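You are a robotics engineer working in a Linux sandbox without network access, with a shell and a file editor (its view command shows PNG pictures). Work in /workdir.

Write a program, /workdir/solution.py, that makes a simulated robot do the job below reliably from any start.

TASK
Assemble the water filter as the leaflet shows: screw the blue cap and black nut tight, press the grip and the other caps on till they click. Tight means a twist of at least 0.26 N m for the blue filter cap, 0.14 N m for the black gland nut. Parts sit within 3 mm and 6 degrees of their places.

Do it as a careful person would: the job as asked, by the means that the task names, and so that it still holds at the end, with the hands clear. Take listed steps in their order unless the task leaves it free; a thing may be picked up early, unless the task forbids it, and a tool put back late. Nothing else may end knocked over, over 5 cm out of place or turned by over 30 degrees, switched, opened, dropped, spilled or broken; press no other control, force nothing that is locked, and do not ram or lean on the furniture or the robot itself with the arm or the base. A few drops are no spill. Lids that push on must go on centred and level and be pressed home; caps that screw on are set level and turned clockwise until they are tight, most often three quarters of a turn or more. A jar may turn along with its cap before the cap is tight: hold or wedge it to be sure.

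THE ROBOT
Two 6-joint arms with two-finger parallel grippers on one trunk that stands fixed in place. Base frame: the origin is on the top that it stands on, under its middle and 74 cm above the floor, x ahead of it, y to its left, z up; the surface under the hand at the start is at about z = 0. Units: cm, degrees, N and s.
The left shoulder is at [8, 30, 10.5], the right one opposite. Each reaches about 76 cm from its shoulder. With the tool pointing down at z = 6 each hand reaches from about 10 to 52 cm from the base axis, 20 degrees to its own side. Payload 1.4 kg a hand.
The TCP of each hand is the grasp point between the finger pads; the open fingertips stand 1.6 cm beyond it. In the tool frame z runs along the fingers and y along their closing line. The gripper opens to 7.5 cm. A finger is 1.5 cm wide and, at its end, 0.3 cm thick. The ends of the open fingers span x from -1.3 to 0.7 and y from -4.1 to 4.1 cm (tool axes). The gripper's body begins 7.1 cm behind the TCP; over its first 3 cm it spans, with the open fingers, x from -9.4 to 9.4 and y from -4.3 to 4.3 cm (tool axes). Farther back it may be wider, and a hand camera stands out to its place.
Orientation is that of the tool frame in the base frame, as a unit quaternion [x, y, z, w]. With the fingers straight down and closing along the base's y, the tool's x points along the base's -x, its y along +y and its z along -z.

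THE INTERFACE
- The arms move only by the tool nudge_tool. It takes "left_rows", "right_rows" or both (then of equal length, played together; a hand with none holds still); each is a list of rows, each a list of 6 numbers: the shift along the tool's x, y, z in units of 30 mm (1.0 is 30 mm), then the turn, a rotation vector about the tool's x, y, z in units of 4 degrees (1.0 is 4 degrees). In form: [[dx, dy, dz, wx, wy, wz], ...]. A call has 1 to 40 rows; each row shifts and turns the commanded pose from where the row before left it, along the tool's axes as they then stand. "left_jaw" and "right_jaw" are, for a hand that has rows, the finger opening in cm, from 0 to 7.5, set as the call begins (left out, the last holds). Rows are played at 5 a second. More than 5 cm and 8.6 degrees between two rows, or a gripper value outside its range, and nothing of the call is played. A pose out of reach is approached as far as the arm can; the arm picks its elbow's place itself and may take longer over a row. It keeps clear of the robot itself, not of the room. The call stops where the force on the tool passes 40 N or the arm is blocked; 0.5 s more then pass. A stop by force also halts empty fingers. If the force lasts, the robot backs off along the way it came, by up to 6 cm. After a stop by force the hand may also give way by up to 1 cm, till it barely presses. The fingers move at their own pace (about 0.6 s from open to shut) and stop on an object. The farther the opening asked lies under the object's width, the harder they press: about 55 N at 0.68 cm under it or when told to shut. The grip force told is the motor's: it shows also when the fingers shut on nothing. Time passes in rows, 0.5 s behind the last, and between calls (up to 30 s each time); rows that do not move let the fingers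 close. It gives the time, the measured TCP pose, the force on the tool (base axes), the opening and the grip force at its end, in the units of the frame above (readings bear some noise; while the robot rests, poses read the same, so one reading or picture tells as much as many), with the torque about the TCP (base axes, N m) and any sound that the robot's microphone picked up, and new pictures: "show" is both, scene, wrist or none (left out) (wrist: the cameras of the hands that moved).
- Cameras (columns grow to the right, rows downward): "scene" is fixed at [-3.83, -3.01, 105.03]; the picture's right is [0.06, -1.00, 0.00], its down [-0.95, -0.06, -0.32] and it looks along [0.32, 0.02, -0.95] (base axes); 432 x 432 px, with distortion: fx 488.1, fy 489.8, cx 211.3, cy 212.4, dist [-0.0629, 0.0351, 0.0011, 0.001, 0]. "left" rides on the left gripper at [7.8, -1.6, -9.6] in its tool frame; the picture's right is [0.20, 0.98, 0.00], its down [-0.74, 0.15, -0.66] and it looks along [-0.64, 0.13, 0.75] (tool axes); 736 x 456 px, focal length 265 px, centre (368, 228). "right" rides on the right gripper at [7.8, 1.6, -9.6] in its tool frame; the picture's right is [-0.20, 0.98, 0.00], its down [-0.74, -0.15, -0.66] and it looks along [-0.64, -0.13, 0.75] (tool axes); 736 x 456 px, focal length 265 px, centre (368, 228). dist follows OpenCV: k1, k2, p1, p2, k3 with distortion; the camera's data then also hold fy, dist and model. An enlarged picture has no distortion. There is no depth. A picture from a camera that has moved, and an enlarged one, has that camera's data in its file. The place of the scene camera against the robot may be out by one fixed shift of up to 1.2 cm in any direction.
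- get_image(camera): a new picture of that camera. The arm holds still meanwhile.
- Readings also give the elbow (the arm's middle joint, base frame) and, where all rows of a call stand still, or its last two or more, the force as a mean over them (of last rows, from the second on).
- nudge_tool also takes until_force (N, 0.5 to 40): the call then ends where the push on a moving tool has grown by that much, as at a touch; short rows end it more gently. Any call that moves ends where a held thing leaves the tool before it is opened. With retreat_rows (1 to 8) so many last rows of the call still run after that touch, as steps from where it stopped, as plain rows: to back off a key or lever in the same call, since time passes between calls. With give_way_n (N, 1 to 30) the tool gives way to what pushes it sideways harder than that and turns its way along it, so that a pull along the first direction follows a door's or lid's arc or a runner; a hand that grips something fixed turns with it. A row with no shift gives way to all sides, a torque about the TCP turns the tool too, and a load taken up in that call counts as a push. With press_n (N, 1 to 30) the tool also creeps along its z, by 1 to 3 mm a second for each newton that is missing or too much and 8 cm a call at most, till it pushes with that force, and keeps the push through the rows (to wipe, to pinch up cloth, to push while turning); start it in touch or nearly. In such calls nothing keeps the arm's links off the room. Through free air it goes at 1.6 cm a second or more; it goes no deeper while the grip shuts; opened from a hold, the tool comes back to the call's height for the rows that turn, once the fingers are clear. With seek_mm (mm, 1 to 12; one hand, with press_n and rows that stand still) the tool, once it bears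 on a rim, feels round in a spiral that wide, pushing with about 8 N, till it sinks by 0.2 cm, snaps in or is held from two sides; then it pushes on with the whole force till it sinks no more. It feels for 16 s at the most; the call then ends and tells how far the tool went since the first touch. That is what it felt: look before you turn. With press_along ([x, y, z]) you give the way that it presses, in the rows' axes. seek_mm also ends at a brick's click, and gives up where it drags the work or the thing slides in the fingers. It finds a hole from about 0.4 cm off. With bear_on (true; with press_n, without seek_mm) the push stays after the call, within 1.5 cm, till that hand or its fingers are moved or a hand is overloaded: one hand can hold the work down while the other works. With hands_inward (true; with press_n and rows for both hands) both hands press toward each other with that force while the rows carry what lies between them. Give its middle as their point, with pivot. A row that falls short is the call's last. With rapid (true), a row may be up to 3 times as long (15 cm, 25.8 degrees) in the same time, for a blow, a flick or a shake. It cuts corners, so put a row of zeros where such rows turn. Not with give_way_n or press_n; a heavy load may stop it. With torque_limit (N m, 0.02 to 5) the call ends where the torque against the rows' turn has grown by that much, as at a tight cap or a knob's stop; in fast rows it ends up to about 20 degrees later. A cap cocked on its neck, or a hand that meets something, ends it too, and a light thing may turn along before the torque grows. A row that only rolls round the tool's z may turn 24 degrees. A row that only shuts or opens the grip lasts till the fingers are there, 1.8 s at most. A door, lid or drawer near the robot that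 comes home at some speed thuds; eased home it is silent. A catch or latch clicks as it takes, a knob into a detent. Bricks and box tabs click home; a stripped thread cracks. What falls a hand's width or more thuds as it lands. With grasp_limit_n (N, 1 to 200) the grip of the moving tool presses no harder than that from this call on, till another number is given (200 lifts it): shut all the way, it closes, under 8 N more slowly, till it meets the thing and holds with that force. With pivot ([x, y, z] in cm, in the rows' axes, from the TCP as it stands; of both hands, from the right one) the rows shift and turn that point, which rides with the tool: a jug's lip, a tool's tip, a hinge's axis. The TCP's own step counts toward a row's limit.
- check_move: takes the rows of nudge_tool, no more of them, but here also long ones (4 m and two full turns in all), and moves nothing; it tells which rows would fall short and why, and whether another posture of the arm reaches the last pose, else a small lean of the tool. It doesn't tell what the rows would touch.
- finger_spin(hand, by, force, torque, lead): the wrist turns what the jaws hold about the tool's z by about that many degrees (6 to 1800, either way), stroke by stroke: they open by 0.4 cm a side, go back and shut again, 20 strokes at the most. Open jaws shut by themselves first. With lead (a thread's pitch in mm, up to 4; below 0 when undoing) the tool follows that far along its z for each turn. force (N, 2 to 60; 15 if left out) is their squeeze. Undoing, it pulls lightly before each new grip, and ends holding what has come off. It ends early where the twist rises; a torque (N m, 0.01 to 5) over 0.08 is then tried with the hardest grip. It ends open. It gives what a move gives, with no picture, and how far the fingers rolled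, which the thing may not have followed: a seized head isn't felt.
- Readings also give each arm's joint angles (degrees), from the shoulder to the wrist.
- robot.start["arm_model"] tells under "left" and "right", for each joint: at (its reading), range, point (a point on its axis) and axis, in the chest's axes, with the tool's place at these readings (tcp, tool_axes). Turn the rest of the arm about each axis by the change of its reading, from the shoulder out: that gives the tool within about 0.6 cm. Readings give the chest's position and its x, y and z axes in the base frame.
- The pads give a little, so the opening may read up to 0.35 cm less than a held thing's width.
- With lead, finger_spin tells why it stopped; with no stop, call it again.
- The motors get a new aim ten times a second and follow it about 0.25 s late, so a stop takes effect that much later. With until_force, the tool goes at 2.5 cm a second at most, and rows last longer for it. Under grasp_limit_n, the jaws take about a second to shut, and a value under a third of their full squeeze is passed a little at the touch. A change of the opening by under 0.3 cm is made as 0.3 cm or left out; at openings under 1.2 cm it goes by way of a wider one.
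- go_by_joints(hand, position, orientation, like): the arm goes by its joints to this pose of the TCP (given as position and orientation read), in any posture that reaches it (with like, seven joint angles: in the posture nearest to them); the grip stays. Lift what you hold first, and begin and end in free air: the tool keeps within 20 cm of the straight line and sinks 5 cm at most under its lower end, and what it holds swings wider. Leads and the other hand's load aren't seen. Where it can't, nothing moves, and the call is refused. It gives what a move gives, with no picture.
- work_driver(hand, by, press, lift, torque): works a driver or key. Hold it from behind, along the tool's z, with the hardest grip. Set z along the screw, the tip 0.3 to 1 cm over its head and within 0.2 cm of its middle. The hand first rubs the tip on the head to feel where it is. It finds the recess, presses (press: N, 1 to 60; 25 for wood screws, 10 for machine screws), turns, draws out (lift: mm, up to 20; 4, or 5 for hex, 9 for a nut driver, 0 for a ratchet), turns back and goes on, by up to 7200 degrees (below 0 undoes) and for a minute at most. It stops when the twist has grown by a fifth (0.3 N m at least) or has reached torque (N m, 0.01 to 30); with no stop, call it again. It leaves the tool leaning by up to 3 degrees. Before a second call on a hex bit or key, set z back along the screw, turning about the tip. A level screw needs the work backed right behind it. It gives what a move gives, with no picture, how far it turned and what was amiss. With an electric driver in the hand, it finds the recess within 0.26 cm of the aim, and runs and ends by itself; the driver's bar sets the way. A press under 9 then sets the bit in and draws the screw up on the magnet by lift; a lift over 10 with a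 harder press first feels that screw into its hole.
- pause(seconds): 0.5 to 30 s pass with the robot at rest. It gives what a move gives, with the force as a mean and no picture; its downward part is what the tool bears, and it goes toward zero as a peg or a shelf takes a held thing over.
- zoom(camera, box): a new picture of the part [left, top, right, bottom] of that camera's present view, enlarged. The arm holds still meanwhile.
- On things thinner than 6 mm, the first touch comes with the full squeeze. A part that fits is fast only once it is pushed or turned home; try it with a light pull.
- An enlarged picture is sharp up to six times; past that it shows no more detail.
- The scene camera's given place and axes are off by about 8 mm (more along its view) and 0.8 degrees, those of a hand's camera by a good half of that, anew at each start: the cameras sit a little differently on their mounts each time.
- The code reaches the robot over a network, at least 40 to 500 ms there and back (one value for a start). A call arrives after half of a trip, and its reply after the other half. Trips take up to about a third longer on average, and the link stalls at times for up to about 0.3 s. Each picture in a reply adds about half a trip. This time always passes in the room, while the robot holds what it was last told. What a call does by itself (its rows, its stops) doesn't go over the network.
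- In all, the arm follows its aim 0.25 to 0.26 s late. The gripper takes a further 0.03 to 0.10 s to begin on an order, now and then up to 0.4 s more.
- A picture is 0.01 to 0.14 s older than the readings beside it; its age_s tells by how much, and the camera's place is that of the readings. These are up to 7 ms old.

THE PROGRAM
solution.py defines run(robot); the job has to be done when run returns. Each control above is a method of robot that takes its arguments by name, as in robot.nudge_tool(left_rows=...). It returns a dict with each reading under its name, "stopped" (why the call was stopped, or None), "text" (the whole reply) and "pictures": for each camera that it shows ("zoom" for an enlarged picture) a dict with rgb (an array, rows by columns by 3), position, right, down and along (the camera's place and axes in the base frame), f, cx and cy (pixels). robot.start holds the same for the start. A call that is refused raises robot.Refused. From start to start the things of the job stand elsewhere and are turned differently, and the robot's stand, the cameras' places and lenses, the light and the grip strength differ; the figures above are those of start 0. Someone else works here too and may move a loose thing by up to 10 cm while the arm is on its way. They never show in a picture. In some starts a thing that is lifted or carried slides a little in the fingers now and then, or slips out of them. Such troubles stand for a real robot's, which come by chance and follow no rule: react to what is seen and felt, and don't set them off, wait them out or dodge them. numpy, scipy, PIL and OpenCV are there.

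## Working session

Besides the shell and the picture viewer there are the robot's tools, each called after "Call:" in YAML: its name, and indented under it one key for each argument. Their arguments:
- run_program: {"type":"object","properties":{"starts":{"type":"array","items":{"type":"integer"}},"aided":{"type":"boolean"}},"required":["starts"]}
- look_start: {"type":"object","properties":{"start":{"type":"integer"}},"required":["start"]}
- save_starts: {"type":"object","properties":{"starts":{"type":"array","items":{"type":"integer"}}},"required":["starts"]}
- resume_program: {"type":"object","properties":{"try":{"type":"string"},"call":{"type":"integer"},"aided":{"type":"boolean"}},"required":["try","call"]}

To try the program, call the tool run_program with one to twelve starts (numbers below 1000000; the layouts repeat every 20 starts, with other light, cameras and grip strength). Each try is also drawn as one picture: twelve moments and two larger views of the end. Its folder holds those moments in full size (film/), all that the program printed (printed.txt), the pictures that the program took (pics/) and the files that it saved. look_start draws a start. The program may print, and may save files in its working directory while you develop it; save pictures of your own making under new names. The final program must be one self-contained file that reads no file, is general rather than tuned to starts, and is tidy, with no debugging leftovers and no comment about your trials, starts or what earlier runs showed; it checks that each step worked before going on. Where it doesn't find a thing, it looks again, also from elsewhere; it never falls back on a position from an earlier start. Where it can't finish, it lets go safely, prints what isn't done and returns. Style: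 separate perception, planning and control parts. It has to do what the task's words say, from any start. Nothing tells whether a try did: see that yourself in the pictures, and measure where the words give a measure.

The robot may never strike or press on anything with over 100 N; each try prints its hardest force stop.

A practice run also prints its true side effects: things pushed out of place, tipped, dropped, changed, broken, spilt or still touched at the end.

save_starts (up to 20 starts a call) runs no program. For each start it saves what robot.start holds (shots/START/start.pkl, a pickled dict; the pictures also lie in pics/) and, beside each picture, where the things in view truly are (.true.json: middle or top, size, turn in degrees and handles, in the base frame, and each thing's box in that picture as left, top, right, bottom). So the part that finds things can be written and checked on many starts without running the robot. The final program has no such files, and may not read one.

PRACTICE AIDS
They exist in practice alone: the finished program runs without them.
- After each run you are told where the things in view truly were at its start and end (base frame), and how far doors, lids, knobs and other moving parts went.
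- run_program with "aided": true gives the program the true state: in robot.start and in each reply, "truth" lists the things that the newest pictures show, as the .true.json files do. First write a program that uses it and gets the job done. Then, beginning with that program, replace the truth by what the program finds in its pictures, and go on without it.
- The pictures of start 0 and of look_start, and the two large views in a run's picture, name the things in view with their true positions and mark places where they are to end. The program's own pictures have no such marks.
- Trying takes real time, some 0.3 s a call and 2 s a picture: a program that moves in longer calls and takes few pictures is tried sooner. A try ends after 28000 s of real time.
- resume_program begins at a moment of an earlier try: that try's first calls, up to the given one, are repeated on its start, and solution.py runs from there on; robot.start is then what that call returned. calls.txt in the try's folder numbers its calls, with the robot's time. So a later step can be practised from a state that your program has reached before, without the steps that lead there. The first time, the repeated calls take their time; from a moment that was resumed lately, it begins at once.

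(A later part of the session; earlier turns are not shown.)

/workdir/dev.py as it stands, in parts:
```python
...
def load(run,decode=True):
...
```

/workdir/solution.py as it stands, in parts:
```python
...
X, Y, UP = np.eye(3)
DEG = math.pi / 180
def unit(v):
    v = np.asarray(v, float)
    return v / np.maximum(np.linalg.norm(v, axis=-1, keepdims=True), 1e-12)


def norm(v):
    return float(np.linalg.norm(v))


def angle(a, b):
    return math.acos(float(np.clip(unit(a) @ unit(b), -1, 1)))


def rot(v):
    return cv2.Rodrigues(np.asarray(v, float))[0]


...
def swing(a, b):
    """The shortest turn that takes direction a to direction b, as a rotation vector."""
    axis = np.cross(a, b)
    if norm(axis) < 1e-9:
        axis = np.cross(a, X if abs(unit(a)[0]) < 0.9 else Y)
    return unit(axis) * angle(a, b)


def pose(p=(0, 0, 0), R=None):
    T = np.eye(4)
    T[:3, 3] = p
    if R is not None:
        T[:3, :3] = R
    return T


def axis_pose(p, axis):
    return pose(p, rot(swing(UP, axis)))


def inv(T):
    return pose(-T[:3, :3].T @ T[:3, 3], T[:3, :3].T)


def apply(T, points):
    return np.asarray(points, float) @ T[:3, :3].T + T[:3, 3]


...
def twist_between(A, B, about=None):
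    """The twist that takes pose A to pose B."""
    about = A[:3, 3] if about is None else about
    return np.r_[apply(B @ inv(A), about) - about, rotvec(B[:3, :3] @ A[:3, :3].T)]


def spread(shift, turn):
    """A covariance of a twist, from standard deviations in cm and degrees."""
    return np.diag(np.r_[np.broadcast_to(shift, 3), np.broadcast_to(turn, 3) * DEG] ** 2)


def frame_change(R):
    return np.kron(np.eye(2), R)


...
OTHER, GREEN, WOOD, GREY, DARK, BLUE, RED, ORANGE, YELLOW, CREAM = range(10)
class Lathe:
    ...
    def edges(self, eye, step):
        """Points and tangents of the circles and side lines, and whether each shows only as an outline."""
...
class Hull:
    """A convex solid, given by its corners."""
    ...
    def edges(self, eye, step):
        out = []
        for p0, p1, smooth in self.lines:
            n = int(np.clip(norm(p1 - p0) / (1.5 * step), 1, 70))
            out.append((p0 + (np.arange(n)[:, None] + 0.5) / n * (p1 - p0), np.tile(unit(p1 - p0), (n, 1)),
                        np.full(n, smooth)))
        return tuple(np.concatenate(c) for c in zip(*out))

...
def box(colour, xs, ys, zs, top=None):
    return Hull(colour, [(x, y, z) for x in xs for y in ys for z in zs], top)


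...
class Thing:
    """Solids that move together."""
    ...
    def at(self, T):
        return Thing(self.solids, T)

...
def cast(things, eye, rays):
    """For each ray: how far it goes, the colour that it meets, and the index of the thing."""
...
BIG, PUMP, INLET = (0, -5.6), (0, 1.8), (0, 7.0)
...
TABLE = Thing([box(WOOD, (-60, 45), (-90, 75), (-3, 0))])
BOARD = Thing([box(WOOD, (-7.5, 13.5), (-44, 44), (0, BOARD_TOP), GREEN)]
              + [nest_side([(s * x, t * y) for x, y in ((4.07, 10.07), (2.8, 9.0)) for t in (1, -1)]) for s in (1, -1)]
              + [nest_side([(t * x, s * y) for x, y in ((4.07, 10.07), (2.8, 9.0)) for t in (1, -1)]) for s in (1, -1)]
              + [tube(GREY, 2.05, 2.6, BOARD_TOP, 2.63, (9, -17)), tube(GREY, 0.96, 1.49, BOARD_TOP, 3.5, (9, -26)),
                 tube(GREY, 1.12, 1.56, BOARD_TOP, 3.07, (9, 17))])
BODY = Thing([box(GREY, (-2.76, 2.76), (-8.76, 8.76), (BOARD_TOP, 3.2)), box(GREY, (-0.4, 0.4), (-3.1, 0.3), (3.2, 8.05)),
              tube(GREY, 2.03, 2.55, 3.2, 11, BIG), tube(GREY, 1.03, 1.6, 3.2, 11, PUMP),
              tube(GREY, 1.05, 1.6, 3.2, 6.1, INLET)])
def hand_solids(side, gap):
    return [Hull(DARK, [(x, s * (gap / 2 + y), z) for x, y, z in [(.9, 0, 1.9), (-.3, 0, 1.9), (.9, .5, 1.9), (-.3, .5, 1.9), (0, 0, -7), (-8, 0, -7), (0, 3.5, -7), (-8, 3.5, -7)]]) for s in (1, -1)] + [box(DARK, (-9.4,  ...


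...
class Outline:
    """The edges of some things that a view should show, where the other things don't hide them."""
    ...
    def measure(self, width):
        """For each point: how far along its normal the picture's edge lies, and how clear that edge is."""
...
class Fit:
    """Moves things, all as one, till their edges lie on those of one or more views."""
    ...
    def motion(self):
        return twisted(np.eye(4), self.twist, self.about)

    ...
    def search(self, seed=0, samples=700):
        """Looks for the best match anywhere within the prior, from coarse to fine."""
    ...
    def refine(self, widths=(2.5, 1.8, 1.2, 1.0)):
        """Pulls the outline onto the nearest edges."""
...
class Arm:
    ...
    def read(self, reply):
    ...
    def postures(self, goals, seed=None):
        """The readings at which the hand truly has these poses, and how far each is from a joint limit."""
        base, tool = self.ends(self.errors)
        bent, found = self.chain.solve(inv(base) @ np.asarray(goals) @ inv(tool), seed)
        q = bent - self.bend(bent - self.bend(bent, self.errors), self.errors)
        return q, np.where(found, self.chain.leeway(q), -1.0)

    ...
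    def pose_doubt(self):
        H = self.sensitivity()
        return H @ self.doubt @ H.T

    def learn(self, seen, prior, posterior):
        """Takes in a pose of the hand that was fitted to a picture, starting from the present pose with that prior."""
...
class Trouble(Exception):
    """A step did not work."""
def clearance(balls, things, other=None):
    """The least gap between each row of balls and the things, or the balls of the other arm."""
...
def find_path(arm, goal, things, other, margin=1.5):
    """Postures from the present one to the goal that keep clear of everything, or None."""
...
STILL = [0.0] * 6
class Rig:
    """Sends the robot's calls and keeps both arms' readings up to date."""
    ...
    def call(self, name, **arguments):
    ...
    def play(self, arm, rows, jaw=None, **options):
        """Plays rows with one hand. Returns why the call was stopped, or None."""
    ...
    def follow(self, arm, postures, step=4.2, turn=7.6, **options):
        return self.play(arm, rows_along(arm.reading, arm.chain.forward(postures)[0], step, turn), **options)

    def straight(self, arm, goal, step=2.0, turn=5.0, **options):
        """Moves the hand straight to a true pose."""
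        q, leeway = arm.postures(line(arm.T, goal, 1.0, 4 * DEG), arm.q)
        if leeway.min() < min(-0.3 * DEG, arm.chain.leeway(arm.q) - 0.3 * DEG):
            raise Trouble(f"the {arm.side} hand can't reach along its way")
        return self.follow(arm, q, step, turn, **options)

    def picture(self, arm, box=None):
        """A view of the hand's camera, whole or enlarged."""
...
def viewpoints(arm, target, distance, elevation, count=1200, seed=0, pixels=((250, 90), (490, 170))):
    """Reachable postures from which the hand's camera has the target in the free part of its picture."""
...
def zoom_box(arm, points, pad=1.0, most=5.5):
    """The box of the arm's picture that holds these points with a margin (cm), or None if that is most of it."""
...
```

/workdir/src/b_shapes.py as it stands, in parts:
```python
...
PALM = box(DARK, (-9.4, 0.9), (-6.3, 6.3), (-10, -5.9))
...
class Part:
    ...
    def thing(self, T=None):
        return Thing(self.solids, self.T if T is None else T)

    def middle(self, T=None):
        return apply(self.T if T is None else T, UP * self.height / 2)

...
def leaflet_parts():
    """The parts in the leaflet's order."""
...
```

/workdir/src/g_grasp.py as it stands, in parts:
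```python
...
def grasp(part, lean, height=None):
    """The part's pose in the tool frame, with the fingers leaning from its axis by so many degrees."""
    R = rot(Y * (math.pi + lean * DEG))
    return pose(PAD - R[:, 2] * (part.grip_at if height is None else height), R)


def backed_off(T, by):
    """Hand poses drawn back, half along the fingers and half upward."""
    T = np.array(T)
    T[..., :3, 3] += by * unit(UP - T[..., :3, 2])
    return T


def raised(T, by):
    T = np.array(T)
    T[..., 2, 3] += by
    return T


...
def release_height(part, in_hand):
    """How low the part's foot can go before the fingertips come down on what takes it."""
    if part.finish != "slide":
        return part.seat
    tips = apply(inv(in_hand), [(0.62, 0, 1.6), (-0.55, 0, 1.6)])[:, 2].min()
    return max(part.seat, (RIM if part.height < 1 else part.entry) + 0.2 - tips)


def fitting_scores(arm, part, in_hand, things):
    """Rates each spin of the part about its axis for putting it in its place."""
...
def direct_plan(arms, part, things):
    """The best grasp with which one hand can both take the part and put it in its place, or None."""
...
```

```bash
cd /workdir; cat > src/h_eyes.py <<'E'
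from src.g_grasp import *  # DEV
# =====================================================================================================================
# PERCEPTION: what is known of the bench, and measuring with the hands' cameras
# =====================================================================================================================

class Bench:
    """Where everything is believed to be, in the work frame."""

    def __init__(self):
        self.parts = leaflet_parts()
        self.furniture = [TABLE]

    def landmarks(self):
        return [BOARD, BODY] + [part.thing() for part in self.parts if part.done]

    def loose(self, without=None):
        return [part.thing() for part in self.parts if part.T is not None and not part.done and part is not without]

    def things(self, without=None):
        return self.furniture + self.landmarks() + self.loose(without)

    def mouth(self, part):
        """The middle of the opening, or of the pin's end, that takes the part."""
        if part.onto is None:
            return np.r_[part.site, part.entry]
        return apply(part.onto.T, UP * part.onto.height)


def best_fit(things, scenes, about, prior, tries=2, enough=0.75):
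    fits = []
    for seed in range(tries):
        fits.append(Fit(things, scenes, about, prior).search(seed).refine())
        if fits[-1].support > enough:
            break
    return max(fits, key=lambda fit: fit.score)


def part_spread(T, shift, tilt):
    """The covariance of a round part's pose: its spin about its own axis is no unknown."""
    cov = spread(shift, (tilt, tilt, 0.01))
    cov[3:, 3:] = T[:3, :3] @ cov[3:, 3:] @ T[:3, :3].T
    return cov


class Eyes:
    def __init__(self, rig, bench):
        self.rig, self.bench = rig, bench

    def hands(self, without=None):
        arms = self.rig.arms.values()
        return [arm.hand() for arm in arms] + [arm.held.thing(arm.T @ arm.held.in_hand) for arm in arms
                                               if arm.held not in (None, without)]

    def find_mount(self, arm):
        """Measures where the camera sits, from the look of its own fingers."""
        fingers = Thing(hand_solids(arm.gap))
        tips = apply(arm.T, [(0, s * (arm.gap / 2 + 1), z) for s in (1, -1) for z in (2.5, -3)])
        views = [self.rig.picture(arm), self.rig.picture(arm, zoom_box(arm, tips, 0.6))]
        for view in views:
            view.T = arm.told_mount
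        scenes = [(view, [Thing([PALM])]) for view in views]
        fit = best_fit([fingers], scenes[:1], np.zeros(3), spread(0.6, 0.5), 5, 1.0)
        fit.scenes = scenes
        fit.refine((4, 3, 2, 1.5, 1.2))
        arm.mount = inv(fit.motion) @ arm.told_mount
        DBG("mount", arm.side, fit)  # DBG
        return fit.support > 0.45

    def locate(self, arm):
        """Takes a whole picture, and learns from the board in it where the hand truly is."""
        view = self.rig.picture(arm)
        prior = arm.pose_doubt() * 1.5 + spread(0.05, 0.1)
        scene = (view, self.bench.furniture + self.bench.loose() + self.hands())
        fit = best_fit(self.bench.landmarks(), [scene], arm.T[:3, 3], prior, 3, 0.7)
        DBG("locate", arm.side, fit)  # DBG
        if fit.support > 0.5 and fit.count > 50:
            arm.learn(inv(fit.motion) @ arm.T, prior, fit.cov)
            view.T = arm.T @ arm.mount
        return view

    def close_up(self, arm, points, pad=0.8):
        return self.rig.picture(arm, zoom_box(arm, points, pad))

    def refit(self, arm, part, view):
        """The fit of a part that should be about where it was."""
        level = angle(part.T[:3, 2], UP) < 3 * DEG
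        prior = part_spread(part.T, (0.4, 0.4, 0.1 if level else 0.4), 0.7 if level else 4)
        fit = best_fit([part.thing()], [(view, self.bench.things(part) + self.hands())], part.middle(), prior, 3)
        DBG("refit", part.name, fit)  # DBG
        return fit

    def in_hand(self, arm, slack):
        """Measures anew how the held part sits in the fingers."""
        part = arm.held
        T = arm.T @ part.in_hand
        view = self.close_up(arm, apply(T, part.corners))
        T = arm.T @ part.in_hand
        turn = frame_change(arm.T[:3, :3] @ grasp(part, 0)[:3, :3])
        prior = turn @ spread((0.25, 0.06, 0.25), (1, 4, 1)) @ turn.T * slack ** 2
        fit = best_fit([part.thing(T)], [(view, self.bench.things() + self.hands(part))], apply(arm.T, PAD), prior, 3)
        DBG("inhand", part.name, fit)  # DBG
        if fit.support > 0.45:
            part.in_hand = inv(arm.T) @ fit.T
        return fit.support > 0.45

    def at_work(self, arms, part, T, hidden=None):
        """Close views of a part at the pose T and of what takes it, each squared with the assembly's own edges."""
        mouth = self.bench.mouth(part)
        reach = 2.6 if part.site == BIG else 1.7
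        rim = mouth + [(x, y, z) for x in (-reach, reach) for y in (-reach, reach) for z in (0, -2.5)]
        corners = apply(T, part.corners)
        points = np.vstack([rim, corners[corners[:, 2] > mouth[2] - 1]])
        views = []
        for arm in arms:
            view = self.close_up(arm, points, 0.5)
            scene = (view, self.bench.furniture + self.bench.loose(part) + self.hands(part) + [part.thing(T)])
            fit = best_fit(self.bench.landmarks(), [scene], mouth, spread(0.12, 0.25))
            DBG("square", arm.side, fit)  # DBG
            if fit.support > 0.35:
                view.T = inv(fit.motion) @ view.T
            views.append(view)
        return [(view, self.bench.things(part) + self.hands(part)) for view in views]

    def compare(self, holder, watchers, slack=1.0):
        """Measures the held part against what takes it, from all these cameras. Returns its pose, or None."""
        part = holder.held
        scenes = self.at_work([holder] + watchers, part, holder.T @ part.in_hand)
        T = holder.T @ part.in_hand
        fit = best_fit([part.thing(T)], scenes, apply(holder.T, PAD), part_spread(T, 0.2 * slack, 2 * slack), 3, 0.7)
        DBG("compare", part.name, fit)  # DBG
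        if fit.support < 0.4:
            return None
        part.in_hand = inv(holder.T) @ fit.T
        return fit.T

    def inspect(self, arms, part, guess):
        """Measures a part that was put in its place and let go. Returns its pose, or None."""
        scenes = self.at_work(arms, part, guess)
        shown = apply(guess, UP * part.height * 0.8)
        fit = best_fit([part.thing(guess)], scenes, shown, part_spread(guess, (0.15, 0.15, 0.5), 1.5), 4, 0.7)
        DBG("inspect", part.name, fit)  # DBG
        return fit.T if fit.support > 0.4 else None
E
cat > src/i_moves.py <<'E'
from src.h_eyes import *  # DEV
# =====================================================================================================================
# CONTROL: getting about
# =====================================================================================================================

PARKED = np.radians([0, -15, 95, 65, 90, 0])


class Mover:
    def __init__(self, rig, bench, eyes):
        self.rig, self.bench, self.eyes = rig, bench, eyes

    def other_balls(self, arm):
        other = self.rig.other(arm)
        return other.balls(other.q[None])[0]

    def travel(self, arm, q, shoo=True):
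        """Takes the arm to a posture round all that is in the way. Returns whether it found a way."""
        other = self.rig.other(arm)
        if shoo and clearance(arm.balls(q[None]), [], self.other_balls(arm))[0] < 4:
            self.park(other)
        path = find_path(arm, q, self.bench.things(), self.other_balls(arm))
        if path is None:
            return shoo and self.park(other) and self.travel(arm, q, False)
        pace = (4.2, 7.6) if arm.held is None else (3.0, 6.0)
        stopped = self.rig.follow(arm, path, *pace)
        if stopped or np.abs(arm.q - q).max() > 5 * DEG:
            raise Trouble(f"the {arm.side} arm was held up on its way: {stopped}")
        return True

    def go(self, arm, T):
        q, leeway = arm.postures(T[None])
        if leeway[0] < 0 or not self.travel(arm, q[0]):
            raise Trouble(f"the {arm.side} arm finds no way")

    def park(self, arm):
        return np.abs(arm.q - PARKED).max() < 3 * DEG or self.travel(arm, PARKED, False)

    def settle(self, arm, goal, point, tolerance=0.07, tries=3):
        """Moves straight to the goal, and takes up what friction leaves over at a point of the tool."""
        for _ in range(tries):
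            self.rig.straight(arm, goal, 1.0, 3.0)
            miss = twist_between(arm.T, goal, apply(arm.T, point))
            LOG("settle", miss[:3], miss[3:] / DEG, arm.force)  # DBG
            if norm(miss[:3]) < tolerance and norm(miss[3:]) < 0.8 * DEG:
                break

    def look_at(self, arm, target, distance, elevation, cost=None, keep_off=None, without=None):
        """Takes the arm to where its camera has a free view of the target."""
        q, cameras = viewpoints(arm, target, distance, elevation, 4000, len(self.rig.reply["text"]))
        camera = arm.T @ arm.mount
        seen = apply(inv(camera), target)
        if (distance[0] < norm(seen) < distance[1] and norm(seen[:2] / seen[2] - (0, -0.35)) < 0.45
                and elevation[0] < 90 - angle(camera[:3, 3] - target, UP) / DEG < elevation[1]):
            q, cameras = np.vstack([q, arm.q]), np.vstack([cameras, camera[None]])
        costs = 0.25 * np.abs(q - arm.q).sum(1) - 0.5 * np.all(q == arm.q, axis=1)
        costs += 0 if cost is None else cost(cameras[:, :3, 3])
        screens = self.bench.things(without) + [self.rig.other(arm).hand()]
        for k in np.argsort(costs)[:150]:
            balls, eye = arm.balls(q[k][None]), cameras[k, :3, 3]
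            if clearance(balls, self.bench.things(), keep_off)[0] < 2.5:
                continue
            if cast(screens, eye, unit(target - eye)[None])[0][0] < norm(target - eye) - 3.2:
                continue
            if np.all(q[k] == arm.q) or self.travel(arm, q[k], keep_off is None):
                return True
        return False
E
cat > src/j_skills.py <<'E'
from src.i_moves import *  # DEV
# =====================================================================================================================
# CONTROL: taking a part and putting it in its place
# =====================================================================================================================

def aligned(T, foot, axis=UP):
    """The pose of a round part nearest to T that has this foot and axis."""
    return pose(foot, rot(swing(T[:3, 2], axis)) @ T[:3, :3])


class Fitter:
    def __init__(self, robot):
        self.rig, self.bench = Rig(robot), Bench()
        self.eyes = Eyes(self.rig, self.bench)
        self.mover = Mover(self.rig, self.bench, self.eyes)
        self.arms = list(self.rig.arms.values())

    def jaw(self, arm, opening, **options):
        self.rig.play(arm, [STILL] * 2, opening, **options)

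    def take(self, part, plan):
        arm = plan.arm
        self.mover.go(arm, backed_off(plan.hand, STANDOFF))
        self.jaw(arm, part.width + JAW_ROOM)
        self.eyes.locate(arm)
        fit = self.eyes.refit(arm, part, self.eyes.close_up(arm, apply(part.T, part.corners), 1.3))
        if fit.support < 0.5:
            raise Trouble(f"the {part.name} isn't where it was")
        part.T = fit.T
        hand = aligned(plan.hand @ plan.in_hand, part.T[:3, 3], part.T[:3, 2]) @ inv(plan.in_hand)
        self.mover.settle(arm, hand, PAD, 0.1)
        self.rig.play(arm, [STILL] * 6, 0, grasp_limit_n=part.squeeze)
        LOG("gripped", arm.gap, arm.grip, arm.force)  # DBG
        if abs(arm.gap - part.width + 0.15) > 0.6:
            raise Trouble(f"the fingers missed the {part.name}")
        part.in_hand, arm.held, part.T = inv(arm.T) @ part.T, part, None
        self.rig.straight(arm, raised(arm.T, 3.0), 0.8)
        self.eyes.in_hand(arm, 1.0)
        LOG("lifted", arm.gap, arm.grip, twist_between(plan.in_hand, aligned(plan.in_hand, part.in_hand[:3, 3], part.in_hand[:3, 2]), PAD))  # DBG

    def bring(self, arm):
        part = arm.held
        scores = fitting_scores(arm, part, part.in_hand, self.bench.things())
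        if scores.max() == -np.inf:
            raise Trouble(f"the {part.name} can't be put in as it is held")
        mouth = self.bench.mouth(part)
        over = pose((*mouth[:2], part.over + HOVER)) @ SPINS[scores.argmax()] @ inv(part.in_hand)
        self.mover.go(arm, raised(over, 0.8))
        self.eyes.locate(arm)
        return self.watch(arm, mouth)

    def watch(self, arm, mouth):
        """Brings the other hand's camera to where it sees the work from the side."""
        watcher = self.rig.other(arm)
        own = unit(((arm.T @ arm.mount)[:3, 3] - mouth)[:2])
        low = raised(arm.T, mouth[2] - 2 - apply(arm.T, PAD)[2])
        sweep = arm.balls(arm.postures(np.array([arm.T, low, backed_off(arm.T, 3)]))[0]).reshape(-1, 4)
        if not self.mover.look_at(watcher, mouth + UP, (17, 30), (8, 40), lambda eyes: 3 * (
                unit((eyes - mouth)[:, :2]) @ own) ** 2 + 0.04 * np.linalg.norm(eyes - mouth, axis=1), sweep):
            return []
        self.eyes.locate(watcher)
        return [watcher]

    def put_foot(self, arm, foot, **options):
        part = arm.held
        self.mover.settle(arm, aligned(arm.T @ part.in_hand, foot) @ inv(part.in_hand), part.in_hand[:3, 3], **options)

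    def line_up(self, arm, watchers, z):
        part = arm.held
        foot = np.r_[self.bench.mouth(part)[:2], z]
        for attempt in range(5):
            self.put_foot(arm, foot)
            T = self.eyes.compare(arm, watchers, 1.5 if attempt == 0 else 0.7)
            if T is None:
                raise Trouble(f"the {part.name} can't be seen in the hand")
            LOG("line_up", T[:3, 3] - foot, swing(UP, T[:3, 2]) / DEG)  # DBG
            if norm((T[:3, 3] - foot)[:2]) < 0.08 and angle(T[:3, 2], UP) < 1.0 * DEG:
                return

    def let_go(self, arm):
        part, T = arm.held, arm.T @ arm.held.in_hand
        self.rig.play(arm, [STILL] * 4, part.width + RELEASE_ROOM, grasp_limit_n=200)
        arm.held, part.T = None, T
        self.rig.straight(arm, backed_off(arm.T, 3.0))
E
cat > devhook.py <<'E'
import pickle as _pk, time as _tm, os as _os
np.set_printoptions(precision=2,suppress=True,linewidth=200)
_R=[None]
class Logged:
    """dev only: records calls and replies"""
    def __init__(s, robot, n=0):
        s._r=robot; s.start=robot.start; s.Refused=robot.Refused; s.n=n; s.t=0; _R[0]=s
        s._f=open('log.stream','wb'); s._put('start',{},robot.start); s._l=open('dbg.txt','w'); _os.makedirs('dbg',exist_ok=True)
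    def _put(s,name,kw,r):
        if isinstance(r,dict):
            s.t=r.get('time',s.t)
            r=dict(r); r['pictures']={k:{**p,'rgb':cv2.imencode('.jpg',np.asarray(p['rgb']),[cv2.IMWRITE_JPEG_QUALITY,97,cv2.IMWRITE_JPEG_SAMPLING_FACTOR,cv2.IMWRITE_JPEG_SAMPLING_FACTOR_444])[1]} for k,p in r.get('pictures',{}).items()}
        _pk.dump((name,kw,r),s._f); s._f.flush()
    def __getattr__(s,name):
        def f(**kw):
            s.n+=1
            try: r=getattr(s._r,name)(**kw)
            except s.Refused as e:
                s._put(name,kw,str(e)); raise
            s._put(name,kw,r)
            if r.get('stopped') or r.get('sound') or r.get('sounds'): LOG('  !',name,r.get('stopped'),r.get('sound') or r.get('sounds') or '')
            return r
        return f
def LOG(*a):
    s=_R[0]; print(f'[{s.n} {s.t:.0f}s]',*[round(x,2) if isinstance(x,float) else x for x in a],file=s._l,flush=True)
def DBG(kind,name,fit):
    s=_R[0]; LOG('   ',kind,name,fit.twist[:3],fit.twist[3:]/DEG,'sup',fit.support,fit.count,'sc',float(fit.score))
    ims=[]
    for v,others in fit.scenes:
        im=(255*(v.rgb[:,:,::-1]/255.)**.7).astype(np.uint8).copy()
        o=Outline(v,[t.at(fit.motion@t.T) for t in fit.things],others,np.zeros(3),5.0)
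        if len(o):
            for p,m,c in zip(o.pixels,*o.measure(1.0)): cv2.circle(im,(int(p[0]*16),int(p[1]*16)),14,(0,255,0) if abs(m)<1.2 and c>.15 else (255,0,255),-1,cv2.LINE_AA,4)
        cv2.putText(im,f'{s.n} {kind} {name} {fit.support:.2f}',(5,20),0,.7,(0,0,255),2); ims.append(im)
    for k,im in enumerate(ims): cv2.imwrite(f'dbg/{s.n:04d}_{kind}{k}.jpg',im,[cv2.IMWRITE_JPEG_QUALITY,85])
def SAVE(F,tag=''):
    r=F.rig.robot; rep=F.rig.reply; F.rig.robot=None; F.rig.reply={'text':rep['text']}
    _pk.dump(F,open(f'ck_{r.n}.pkl','wb')); F.rig.robot=r; F.rig.reply=rep; LOG('SAVE',tag)
class _U(_pk.Unpickler):
    def find_class(s,m,n): return globals()[n] if n in globals() and m.split('.')[0] not in('numpy','scipy','builtins') else super().find_class(m,n)
def RESTORE(robot,run,n):
    F=_U(open(f'/workdir/runs/{run}/ck_{n}.pkl','rb')).load(); F.rig.robot=Logged(robot,n)
    for p,q in zip(F.bench.parts,leaflet_parts()):
        for k,v in vars(q).items():
            if k not in('T','in_hand','done','onto','in_stand'): setattr(p,k,v)
    F.rig.call('pause',seconds=.5); return F
def AIDED(F):
    st=F.rig.robot.start; tr=st['truth']; TR={t['name']:t for t in (tr['things'] if isinstance(tr,dict) else tr)}
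    b=TR['filter pump body']['centre']; W=pose([-b[0],-b[1],0])
    for a in F.arms: a.work=W; a.read(st)
    lf=TR['water filter leaflet']['centre']
    F.bench.furniture+=[Thing([Hull(OTHER,[(x,y,z) for x,z in((-9.6,0),(9.6,0),(1,26.5),(9.6,26.5)) for y in(-22,22)])],W@pose([lf[0],lf[1],0])),Thing([box(OTHER,(-10,6),(-8,8),(0,100))],W)]
    for p in F.bench.parts:
        t=[t for n,t in TR.items() if p.name.split()[0 if 'cap' in p.name else -1] in n.split()]
        if p.T is None and t:
            c=apply(W,t[0]['centre']); tl=t[0]['tilt']*DEG; ax=np.array([np.sign(c[0])*math.sin(tl),0,math.cos(tl)]); p.T=axis_pose(c-ax*p.height/2,ax)
    up=[[0,0,-.5,0,0,0]]+[[0,0,-.5,0,-1,0]]*4
    F.rig.call('nudge_tool',left_rows=up,right_rows=up)
    for a in F.arms: F.eyes.find_mount(a)
    for a in F.arms:
        F.mover.look_at(a,np.array([0,0,4.]),(30,38),(45,80)); F.eyes.locate(a); F.mover.park(a); F.eyes.locate(a)
E
cat > build.py <<'E'
import sys,re,glob
# usage: build.py main_file   (dev build)  |  build.py final
def cat(fs,drop): return '\n\n'.join(''.join(l for l in open(f) if not l.rstrip().endswith(drop)).strip('\n')+'\n' for f in fs)
fs=sorted(glob.glob('src/?_*.py'))
if sys.argv[1]=='final': s=cat(fs,('# DEV','# DBG'))
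else: s='import os\nos.environ["OMP_NUM_THREADS"]=os.environ["OPENBLAS_NUM_THREADS"]="1"\n'+cat(fs,('# DEV',))+'\n\n'+open('devhook.py').read()+'\n\n'+cat([sys.argv[1]],('# DEV',))
open('solution.py','w').write(s);compile(s,'solution.py','exec')
E
cat > m1.py <<'E'
def run(robot):
    F=Fitter(Logged(robot)); AIDED(F)
    for part in F.bench.parts[:3]:
        SAVE(F,part.name)
        plan=direct_plan(F.arms,part,F.bench.things(part)); arm=plan.arm
        F.take(part,plan)
        W=F.bring(arm); SAVE(F,'brought')
        F.line_up(arm,W,part.entry+.4); SAVE(F,'lined')
        low=release_height(part,part.in_hand); m=F.bench.mouth(part)
        for z in [part.entry-.6]+list(np.linspace(part.entry-.6,low,4)[1:]):
            F.put_foot(arm,np.r_[m[:2],z],tries=1)
            T=F.eyes.compare(arm,W,.7); LOG('down',z,None if T is None else (T[:3,3]-np.r_[m[:2],z],swing(UP,T[:3,2])/DEG))
        F.let_go(arm)
        T=F.eyes.inspect([arm]+W,part,aligned(part.T,np.r_[part.site,part.seat])); LOG('seated',None if T is None else (T[:3,3],swing(UP,T[:3,2])/DEG))
        part.T=T if T is not None else pose((*part.site,part.seat)); part.done=True
    SAVE(F,'end')
E
python build.py m1.py
```

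```text
(no output)
```

Call:
run_program:
  starts: [1]
  aided: true

```text
start 1: the program crashed; ended at 17 s after 13 calls; force stops 0; side effects: none; picture: runs/009_start1/film.png
truly, at the start (base frame, cm): cream ceramic cartridge middle [38.4, -14.5, 6.1], turned -30.0 degrees; black carbon core middle [42.8, -27.0, 6.4], turned -90.0 degrees; red gasket middle [30.8, -18.0, 2.6], turned -90.0 degrees; mesh strainer middle [23.0, 13.2, 1.9], turned 7.0 degrees; steel valve ball middle [29.8, 15.0, 3.1], turned -90.0 degrees; pump piston middle [42.8, 16.0, 7.1], turned -90.0 degrees; blue filter cap middle [20.8, -18.7, 3.1], turned 159.0 degrees; orange dust cap middle [46.8, -32.9, 2.5], turned 134.0 degrees; yellow inlet cap middle [28.6, 35.2, 3.6], turned 121.0 degrees; black gland nut middle [27.0, 27.8, 2.4], turned 47.0 degrees; red palm grip middle [46.2, 23.9, 2.7], turned -68.0 degrees; filter pump body middle [33.8, -1.0, 6.3], turned -90.0 degrees; water filter leaflet middle [60.6, -7.3, 13.3], turned -87.0 degrees; water filter board middle [36.8, -1.0, 1.8], turned -90.0 degrees; green hiking shorts middle [22.9, -69.3, 3.3], its own corners (two of the hem, then the upper outer ends) [[18.1, -68.3, 0.1], [18.7, -80.0, 0.1], [29.6, -81.4, 0.5], [32.2, -66.5, 0.3]], the middle of its top edge [25.0, -76.9, 0.1], 19% lying open
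truly, at the end (base frame, cm): cream ceramic cartridge middle [38.4, -14.5, 6.1], turned -30.0 degrees; black carbon core middle [42.8, -27.0, 6.4], turned -90.0 degrees; red gasket middle [30.8, -18.0, 2.6], turned -90.0 degrees; pump piston middle [42.8, 16.0, 7.1], turned -90.0 degrees; blue filter cap middle [20.8, -18.7, 3.1], turned 159.0 degrees; orange dust cap middle [46.8, -32.9, 2.5], turned 134.0 degrees; yellow inlet cap middle [28.6, 35.2, 3.6], turned 121.0 degrees; black gland nut middle [27.0, 27.8, 2.4], turned 47.0 degrees; red palm grip middle [46.2, 23.9, 2.7], turned -68.0 degrees; filter pump body middle [33.8, -1.0, 6.3], turned -90.0 degrees; water filter board middle [36.8, -1.0, 1.8], turned -90.0 degrees; water filter leaflet middle [60.6, -7.3, 13.3], turned -87.0 degrees
Traceback (most recent call last):
  File "solution.py", line 1431, in run
    SAVE(F,part.name)
    ~~~~^^^^^^^^^^^^^
  File "solution.py", line 1402, in SAVE
    _pk.dump(F,open(f'ck_{r.n}.pkl','wb')); F.rig.robot=r; F.rig.reply=rep; LOG('SAVE',tag)
    ~~~~~~~~^^^^^^^^^^^^^^^^^^^^^^^^^^^^^^
_pickle.PicklingError: Can't pickle <class '<run_path>.Fitter'>: import of module '<run_path>' failed
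```

```bash
cd /workdir; python - <<'E'
s=open('devhook.py').read()
s=s.replace("def SAVE(F,tag=''):\n","def SAVE(F,tag=''):\n    import sys,types; m=types.ModuleType(Fitter.__module__); m.__dict__.update(globals()); sys.modules[Fitter.__module__]=m\n")
open('devhook.py','w').write(s)
E
python build.py m1.py; cat runs/009_start1/dbg.txt; ls runs/009_start1 runs/009_start1/dbg
```

```text
[3 2s]     mount left [ 0.87 -0.03 -1.  ] [-0.05 -0.32  0.03] sup 0.63 288 sc 0.55
[5 2s]     mount right [0.04 0.18 0.12] [-0.22 -0.2  -0.25] sup 0.66 288 sc 0.41
[7 7s]     locate left [-0.87 -1.65  1.63] [-4.71 -3.53 -0.67] sup 0.84 553 sc 0.97
[9 10s]     locate left [-0.33  0.97 -0.25] [1.08 0.82 0.23] sup 0.93 82 sc 1.46
[11 14s]     locate right [ 0.02 -0.41 -0.42] [-1.61  1.41  1.51] sup 0.88 530 sc 0.98
[13 16s]     locate right [0.23 0.15 0.01] [0.14 0.51 0.04] sup 0.95 78 sc 1.48
runs/009_start1:
calls.txt
ck_13.pkl
dbg
dbg.txt
film
film.png
log.stream
pics
printed.txt
solution.py

runs/009_start1/dbg:
0003_mount0.jpg
0003_mount1.jpg
0005_mount0.jpg
0005_mount1.jpg
0007_locate0.jpg
0009_locate0.jpg
0011_locate0.jpg
0013_locate0.jpg
```

Call:
run_program:
  starts: [1]
  aided: true

```text
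start 1: the program crashed; ended at 116 s after 93 calls; force stops 0; side effects: filter board is still touched; filter seal is still touched; picture: runs/010_start1/film.png
truly, at the start (base frame, cm): cream ceramic cartridge middle [38.4, -14.5, 6.1], turned -30.0 degrees; black carbon core middle [42.8, -27.0, 6.4], turned -90.0 degrees; red gasket middle [30.8, -18.0, 2.6], turned -90.0 degrees; mesh strainer middle [23.0, 13.2, 1.9], turned 7.0 degrees; steel valve ball middle [29.8, 15.0, 3.1], turned -90.0 degrees; pump piston middle [42.8, 16.0, 7.1], turned -90.0 degrees; blue filter cap middle [20.8, -18.7, 3.1], turned 159.0 degrees; orange dust cap middle [46.8, -32.9, 2.5], turned 134.0 degrees; yellow inlet cap middle [28.6, 35.2, 3.6], turned 121.0 degrees; black gland nut middle [27.0, 27.8, 2.4], turned 47.0 degrees; red palm grip middle [46.2, 23.9, 2.7], turned -68.0 degrees; filter pump body middle [33.8, -1.0, 6.3], turned -90.0 degrees; water filter leaflet middle [60.6, -7.3, 13.3], turned -87.0 degrees; water filter board middle [36.8, -1.0, 1.8], turned -90.0 degrees; green hiking shorts middle [22.9, -69.3, 3.3], its own corners (two of the hem, then the upper outer ends) [[18.1, -68.3, 0.1], [18.7, -80.0, 0.1], [29.6, -81.4, 0.5], [32.2, -66.5, 0.3]], the middle of its top edge [25.0, -76.9, 0.1], 19% lying open
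truly, at the end (base frame, cm): cream ceramic cartridge middle [33.7, -6.6, 7.9], turned 28.0 degrees; black carbon core middle [33.7, -6.6, 8.8], turned -30.0 degrees; red gasket middle [30.5, -17.6, 2.6], turned -82.0 degrees; pump piston middle [42.8, 16.0, 7.1], turned -90.0 degrees; blue filter cap middle [20.8, -18.7, 3.1], turned 159.0 degrees; orange dust cap middle [46.8, -32.9, 2.5], turned 134.0 degrees; yellow inlet cap middle [28.6, 35.2, 3.6], turned 121.0 degrees; black gland nut middle [27.0, 27.8, 2.4], turned 47.0 degrees; red palm grip middle [46.2, 23.9, 2.7], turned -68.0 degrees; filter pump body middle [33.8, -1.0, 6.3], turned -90.0 degrees; water filter board middle [36.8, -1.0, 1.8], turned -90.0 degrees; water filter leaflet middle [60.6, -7.3, 13.3], turned -87.0 degrees
Traceback (most recent call last):
  File "solution.py", line 1434, in run
    F.take(part,plan)
    ~~~~~~^^^^^^^^^^^
  File "solution.py", line 1313, in take
    raise Trouble(f"the fingers missed the {part.name}")
<run_path>.Trouble: the fingers missed the gasket
```

```bash
cd /workdir; cat runs/010_start1/dbg.txt
```

```text
[3 2s]     mount left [ 0.87 -0.03 -1.  ] [-0.05 -0.32  0.02] sup 0.63 287 sc 0.54
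[5 2s]     mount right [0.04 0.18 0.12] [-0.24 -0.19 -0.27] sup 0.67 294 sc 0.41
[7 7s]     locate left [-0.82 -1.61  1.63] [-4.7  -3.55 -0.55] sup 0.85 560 sc 0.96
[9 10s]     locate left [-0.37  0.85 -0.26] [1.14 0.77 0.07] sup 0.95 84 sc 1.46
[11 13s]     locate right [ 0.04 -0.44 -0.41] [-1.65  1.45  1.49] sup 0.89 535 sc 1.0
[13 16s]     locate right [ 0.25  0.07 -0.02] [0.29 0.48 0.06] sup 0.95 81 sc 1.49
[13 16s] SAVE cartridge
[16 21s]     locate right [ 0.05 -0.17  0.  ] [-0.01 -0.11 -0.15] sup 0.95 341 sc 1.17
[17 21s]     refit cartridge [ 0.03 -0.02 -0.09] [-0.02 -0.23 -0.  ] sup 0.9 343 sc 1.46
[18 24s] settle [-0.15  0.06 -0.03] [ 0.09 -0.16  0.35] [-0.5  0.1  2. ]
[19 25s] settle [0.01 0.04 0.15] [ 0.16 -0.05  0.02] [3.4 0.8 1.3]
[20 26s] settle [0.   0.04 0.06] [ 0.05  0.09 -0.  ] [-0.3 -0.2 -0.3]
[21 28s] gripped 3.88 55.2 [-2.2 -1.4 -0.2]
[23 30s]     inhand cartridge [-0.03  0.07  0.13] [ 0.64 -0.08  0.01] sup 0.89 341 sc 1.16
[23 30s] lifted 3.88 54.8 [-0.05  0.02 -0.1  -0.01  0.    0.01]
[25 34s]     locate right [-0.04  0.09  0.01] [-0.05 -0.13  0.27] sup 0.89 457 sc 1.06
[27 38s]     locate left [-0.03  0.04 -0.03] [-0.13  0.12 -0.03] sup 0.89 434 sc 1.09
[27 38s] SAVE brought
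[28 40s] settle [0.17 0.08 0.02] [ 0.39 -0.26 -0.04] [3.8 2.4 2.1]
[29 40s] settle [0.07 0.09 0.02] [ 0.23 -0.21  0.04] [-0.1 -0.5 -2. ]
[30 41s] settle [-0.04  0.01  0.11] [ 0.15  0.02 -0.09] [2.7 2.2 1. ]
[31 41s]     square right [ 0.07 -0.05  0.03] [ 0.03 -0.16 -0.18] sup 0.91 763 sc 0.96
[32 41s]     square left [-0.08  0.04  0.02] [-0.05 -0.11  0.02] sup 0.87 439 sc 1.17
[32 41s]     compare cartridge [-0.08  0.03 -0.01] [-0.02  0.11 -0.  ] sup 0.9 501 sc 1.22
[32 41s] line_up [-0.03  0.03 -0.12] [-0.09  0.03  0.  ]
[32 41s] SAVE lined
[33 44s] settle [-0.   -0.    0.01] [ 0.05  0.11 -0.  ] [2.8 2.5 1.2]
[34 44s]     square right [ 0.1  -0.07  0.02] [ 0.02 -0.18 -0.18] sup 0.9 779 sc 1.0
[35 44s]     square left [-0.08  0.04  0.01] [-0.07 -0.14  0.  ] sup 0.87 464 sc 1.23
[35 44s]     compare cartridge [-0.02  0.01  0.  ] [-0.02  0.07  0.  ] sup 0.88 412 sc 1.14
[35 44s] down 10.4 (array([-0.01,  0.05, -0.03]), array([ 0.01, -0.05,  0.  ]))
[36 47s] settle [ 0.   -0.02 -0.06] [ 0.07  0.04 -0.02] [3.5 1.9 0.4]
[37 47s]     square right [ 0.12 -0.08  0.04] [ 0.02 -0.13 -0.24] sup 0.89 774 sc 0.96
[38 47s]     square left [-0.08  0.03  0.01] [-0.08 -0.14 -0.02] sup 0.84 470 sc 1.11
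[38 47s]     compare cartridge [-0.08 -0.07 -0.26] [ 0.26 -0.82  0.  ] sup 0.7 270 sc 0.9
[38 47s] down 8.35 (array([ 0.05,  0.02, -0.22]), array([ 0.29, -0.9 ,  0.  ]))
[39 50s] settle [ 0.06 -0.02 -0.21] [-0.29  0.05 -0.17] [1.5 2.1 1.3]
[40 50s]     square right [ 0.17 -0.08 -0.01] [ 0.06 -0.03 -0.21] sup 0.88 762 sc 0.94
[41 50s]     square left [-0.08  0.02 -0.  ] [-0.1  -0.14 -0.01] sup 0.81 469 sc 1.02
[41 50s]     compare cartridge [-0.04  0.02  0.04] [ 0.06 -0.12 -0.  ] sup 0.75 273 sc 0.87
[41 50s] down 6.29 (array([-0.06,  0.06,  0.18]), array([ 0.3 , -0.24,  0.  ]))
[42 53s] settle [ 0.03  0.01 -0.03] [-0.2   0.08  0.17] [1.  0.5 0.3]
[43 53s]     square right [ 0.19 -0.11 -0.01] [ 0.09 -0.16 -0.22] sup 0.86 643 sc 0.87
[44 53s]     square left [-0.11  0.01  0.02] [-0.13 -0.36  0.02] sup 0.76 377 sc 0.96
[44 53s]     compare cartridge [-0.07 -0.04 -0.01] [ 0.97 -0.6  -0.  ] sup 0.72 218 sc 0.78
[44 53s] down 4.24 (array([ 0.  ,  0.1 , -0.02]), array([ 1.12, -0.69,  0.  ]))
[47 58s]     square right [ 0.19 -0.12 -0.  ] [ 0.15 -0.13 -0.12] sup 0.87 689 sc 0.86
[48 58s]     square left [-0.1  -0.01  0.02] [-0.16 -0.37 -0.02] sup 0.8 443 sc 1.0
[48 58s]     inspect cartridge [-0.07  0.04 -0.01] [-0.16  0.03 -0.  ] sup 0.71 367 sc 1.02
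[48 58s] seated (array([-0.08, -5.58,  3.29]), array([-0.16,  0.03,  0.  ]))
[48 58s] SAVE carbon core
[51 64s]     locate right [ 0.09 -0.05  0.04] [ 0.18  0.37 -0.01] sup 0.95 178 sc 1.39
[52 64s]     refit carbon core [ 0.02 -0.02 -0.03] [-0.08 -0.33 -0.  ] sup 0.95 120 sc 1.11
[53 67s] settle [ 0.09  0.15 -0.24] [0.16 0.06 0.03] [0.1 0.3 2. ]
[54 68s] settle [-0.   -0.04 -0.01] [ 0.18 -0.08 -0.07] [-0.5 -0.4  1.4]
[55 70s] gripped 1.63 54.4 [-0.4 -0.2  2.4]
[57 72s]     inhand carbon core [0.04 0.09 0.  ] [-0.11  0.5   0.01] sup 0.98 138 sc 0.98
[57 72s] lifted 1.63 54.9 [-0.08  0.   -0.03 -0.    0.01  0.  ]
[59 76s]     locate right [ 0.06 -0.09 -0.06] [ 0.03 -0.17 -0.01] sup 0.91 403 sc 1.15
[60 76s]     locate left [-0.04 -0.02  0.01] [-0.01  0.02 -0.04] sup 0.89 497 sc 1.1
[60 76s] SAVE brought
[61 79s] settle [0.27 0.18 0.13] [ 0.36 -0.61 -0.17] [2.3 1.9 3.5]
[62 80s] settle [0.03 0.04 0.02] [ 0.15 -0.03 -0.18] [1.6 1.5 2.7]
[63 80s]     square right [ 0.06 -0.04  0.01] [ 0.05 -0.13 -0.07] sup 0.9 708 sc 1.09
[64 80s]     square left [-0.07  0.02 -0.01] [-0.04 -0.18  0.02] sup 0.83 513 sc 1.12
[64 80s]     compare carbon core [-0.11 -0.04  0.02] [ 0.39 -0.15  0.  ] sup 0.97 225 sc 1.19
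[64 80s] line_up [-0.08  0.    0.  ] [ 0.33 -0.17  0.  ]
[65 82s] settle [-0.06 -0.06 -0.12] [-0.08  0.33 -0.03] [-2.1 -2.3 -2.8]
[66 83s] settle [-0.02  0.12 -0.05] [ 0.06 -0.    0.17] [-1.9 -1.2 -2.1]
[67 84s] settle [ 0.01  0.   -0.01] [0.08 0.01 0.08] [-0.6 -0.5  2. ]
[68 84s]     square right [ 0.02  0.03 -0.06] [ 0.03 -0.06 -0.01] sup 0.9 718 sc 1.09
[69 84s]     square left [-0.08  0.02  0.01] [-0.02 -0.2   0.03] sup 0.83 512 sc 1.14
[69 84s]     compare carbon core [ 0.04 -0.06  0.06] [ 0.06 -0.01  0.  ] sup 0.97 218 sc 1.16
[69 84s] line_up [ 0.05 -0.02  0.05] [ 0.06 -0.07  0.  ]
[69 84s] SAVE lined
[70 87s] settle [0.12 0.07 0.09] [ 0.16 -0.16 -0.12] [3.5 1.4 3.5]
[71 87s]     square right [-0.01  0.07 -0.  ] [ 0.05 -0.12  0.1 ] sup 0.91 744 sc 1.12
[72 87s]     square left [-0.08  0.01 -0.  ] [-0.04 -0.19  0.01] sup 0.82 524 sc 1.15
[72 87s]     compare carbon core [ 0.02 -0.06 -0.04] [ 0.13  0.06 -0.  ] sup 0.96 160 sc 1.16
[72 87s] down 11.8 (array([-0.05, -0.04, -0.14]), array([ 0.07,  0.21, -0.  ]))
[73 90s] settle [0.03 0.11 0.01] [-0.02 -0.4   0.09] [2.5 0.9 1.9]
[74 90s]     square right [0.03 0.02 0.01] [ 0.04 -0.13  0.01] sup 0.9 808 sc 1.08
[75 90s]     square left [-0.09  0.02  0.01] [-0.04 -0.19  0.02] sup 0.83 582 sc 1.1
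[75 90s]     compare carbon core [-0.03  0.07 -0.02] [-0.13  0.01  0.  ] sup 0.94 133 sc 1.09
[75 90s] down 9.61 (array([-0.05, -0.04, -0.03]), array([-0.16,  0.33,  0.  ]))
[76 93s] settle [0.05 0.08 0.02] [ 0.15  0.03 -0.06] [3.7 1.9 2.1]
[77 93s]     square right [0.03 0.06 0.01] [ 0.05 -0.12  0.03] sup 0.88 837 sc 1.05
[78 93s]     square left [-0.08  0.01  0.  ] [-0.14 -0.39 -0.01] sup 0.78 585 sc 1.0
[78 93s]     compare carbon core [ 0.   -0.04 -0.  ] [-0.2   0.01 -0.  ] sup 0.94 104 sc 1.15
[78 93s] down 7.42 (array([-0.03, -0.08, -0.02]), array([-0.35, -0.06,  0.  ]))
[79 96s] settle [-0.04  0.09  0.05] [ 0.28  0.13 -0.03] [2.6 0.5 1.7]
[80 96s]     square right [0.04 0.02 0.01] [ 0.02 -0.15  0.02] sup 0.84 789 sc 0.98
[81 96s]     square left [-0.09  0.02  0.01] [-0.15 -0.39 -0.  ] sup 0.79 557 sc 1.01
[81 96s]     compare carbon core [-0.03  0.02  0.01] [ 0.09  0.14 -0.  ] sup 0.9 75 sc 0.85
[81 96s] down 5.22 (array([ 0.  , -0.03, -0.04]), array([-0.19, -0.03,  0.  ]))
[84 100s]     square right [ 0.12 -0.08  0.01] [ 0.14 -0.26 -0.07] sup 0.8 847 sc 0.92
[85 100s]     square left [-0.09  0.01  0.01] [-0.15 -0.4  -0.03] sup 0.78 584 sc 1.01
[85 100s]     inspect carbon core [-0.08  0.03  0.6 ] [-0.17  0.47  0.  ] sup 0.83 144 sc 1.0
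[85 100s] seated (array([-0.14, -5.59,  3.9 ]), array([-0.17,  0.47,  0.  ]))
[85 100s] SAVE gasket
[88 106s]     locate right [0.1  0.02 0.04] [ 0.1  -0.24 -0.12] sup 0.9 525 sc 1.09
[89 106s]     refit gasket [-0.07 -0.02  0.08] [0.   0.28 0.  ] sup 0.79 296 sc 1.01
[90 109s] settle [ 0.07 -0.08 -0.11] [-0.03 -0.22 -0.09] [ 0.1 -0.5  0.9]
[91 110s] settle [0.04 0.   0.16] [-0.09  0.01  0.03] [ 3.1  1.  -0.1]
[92 111s] settle [-0.08 -0.07  0.04] [-0.26  0.33  0.  ] [-0.4  0.  -1.1]
[93 116s] gripped 2.55 5.6 [1.2 0.7 2.3]
```

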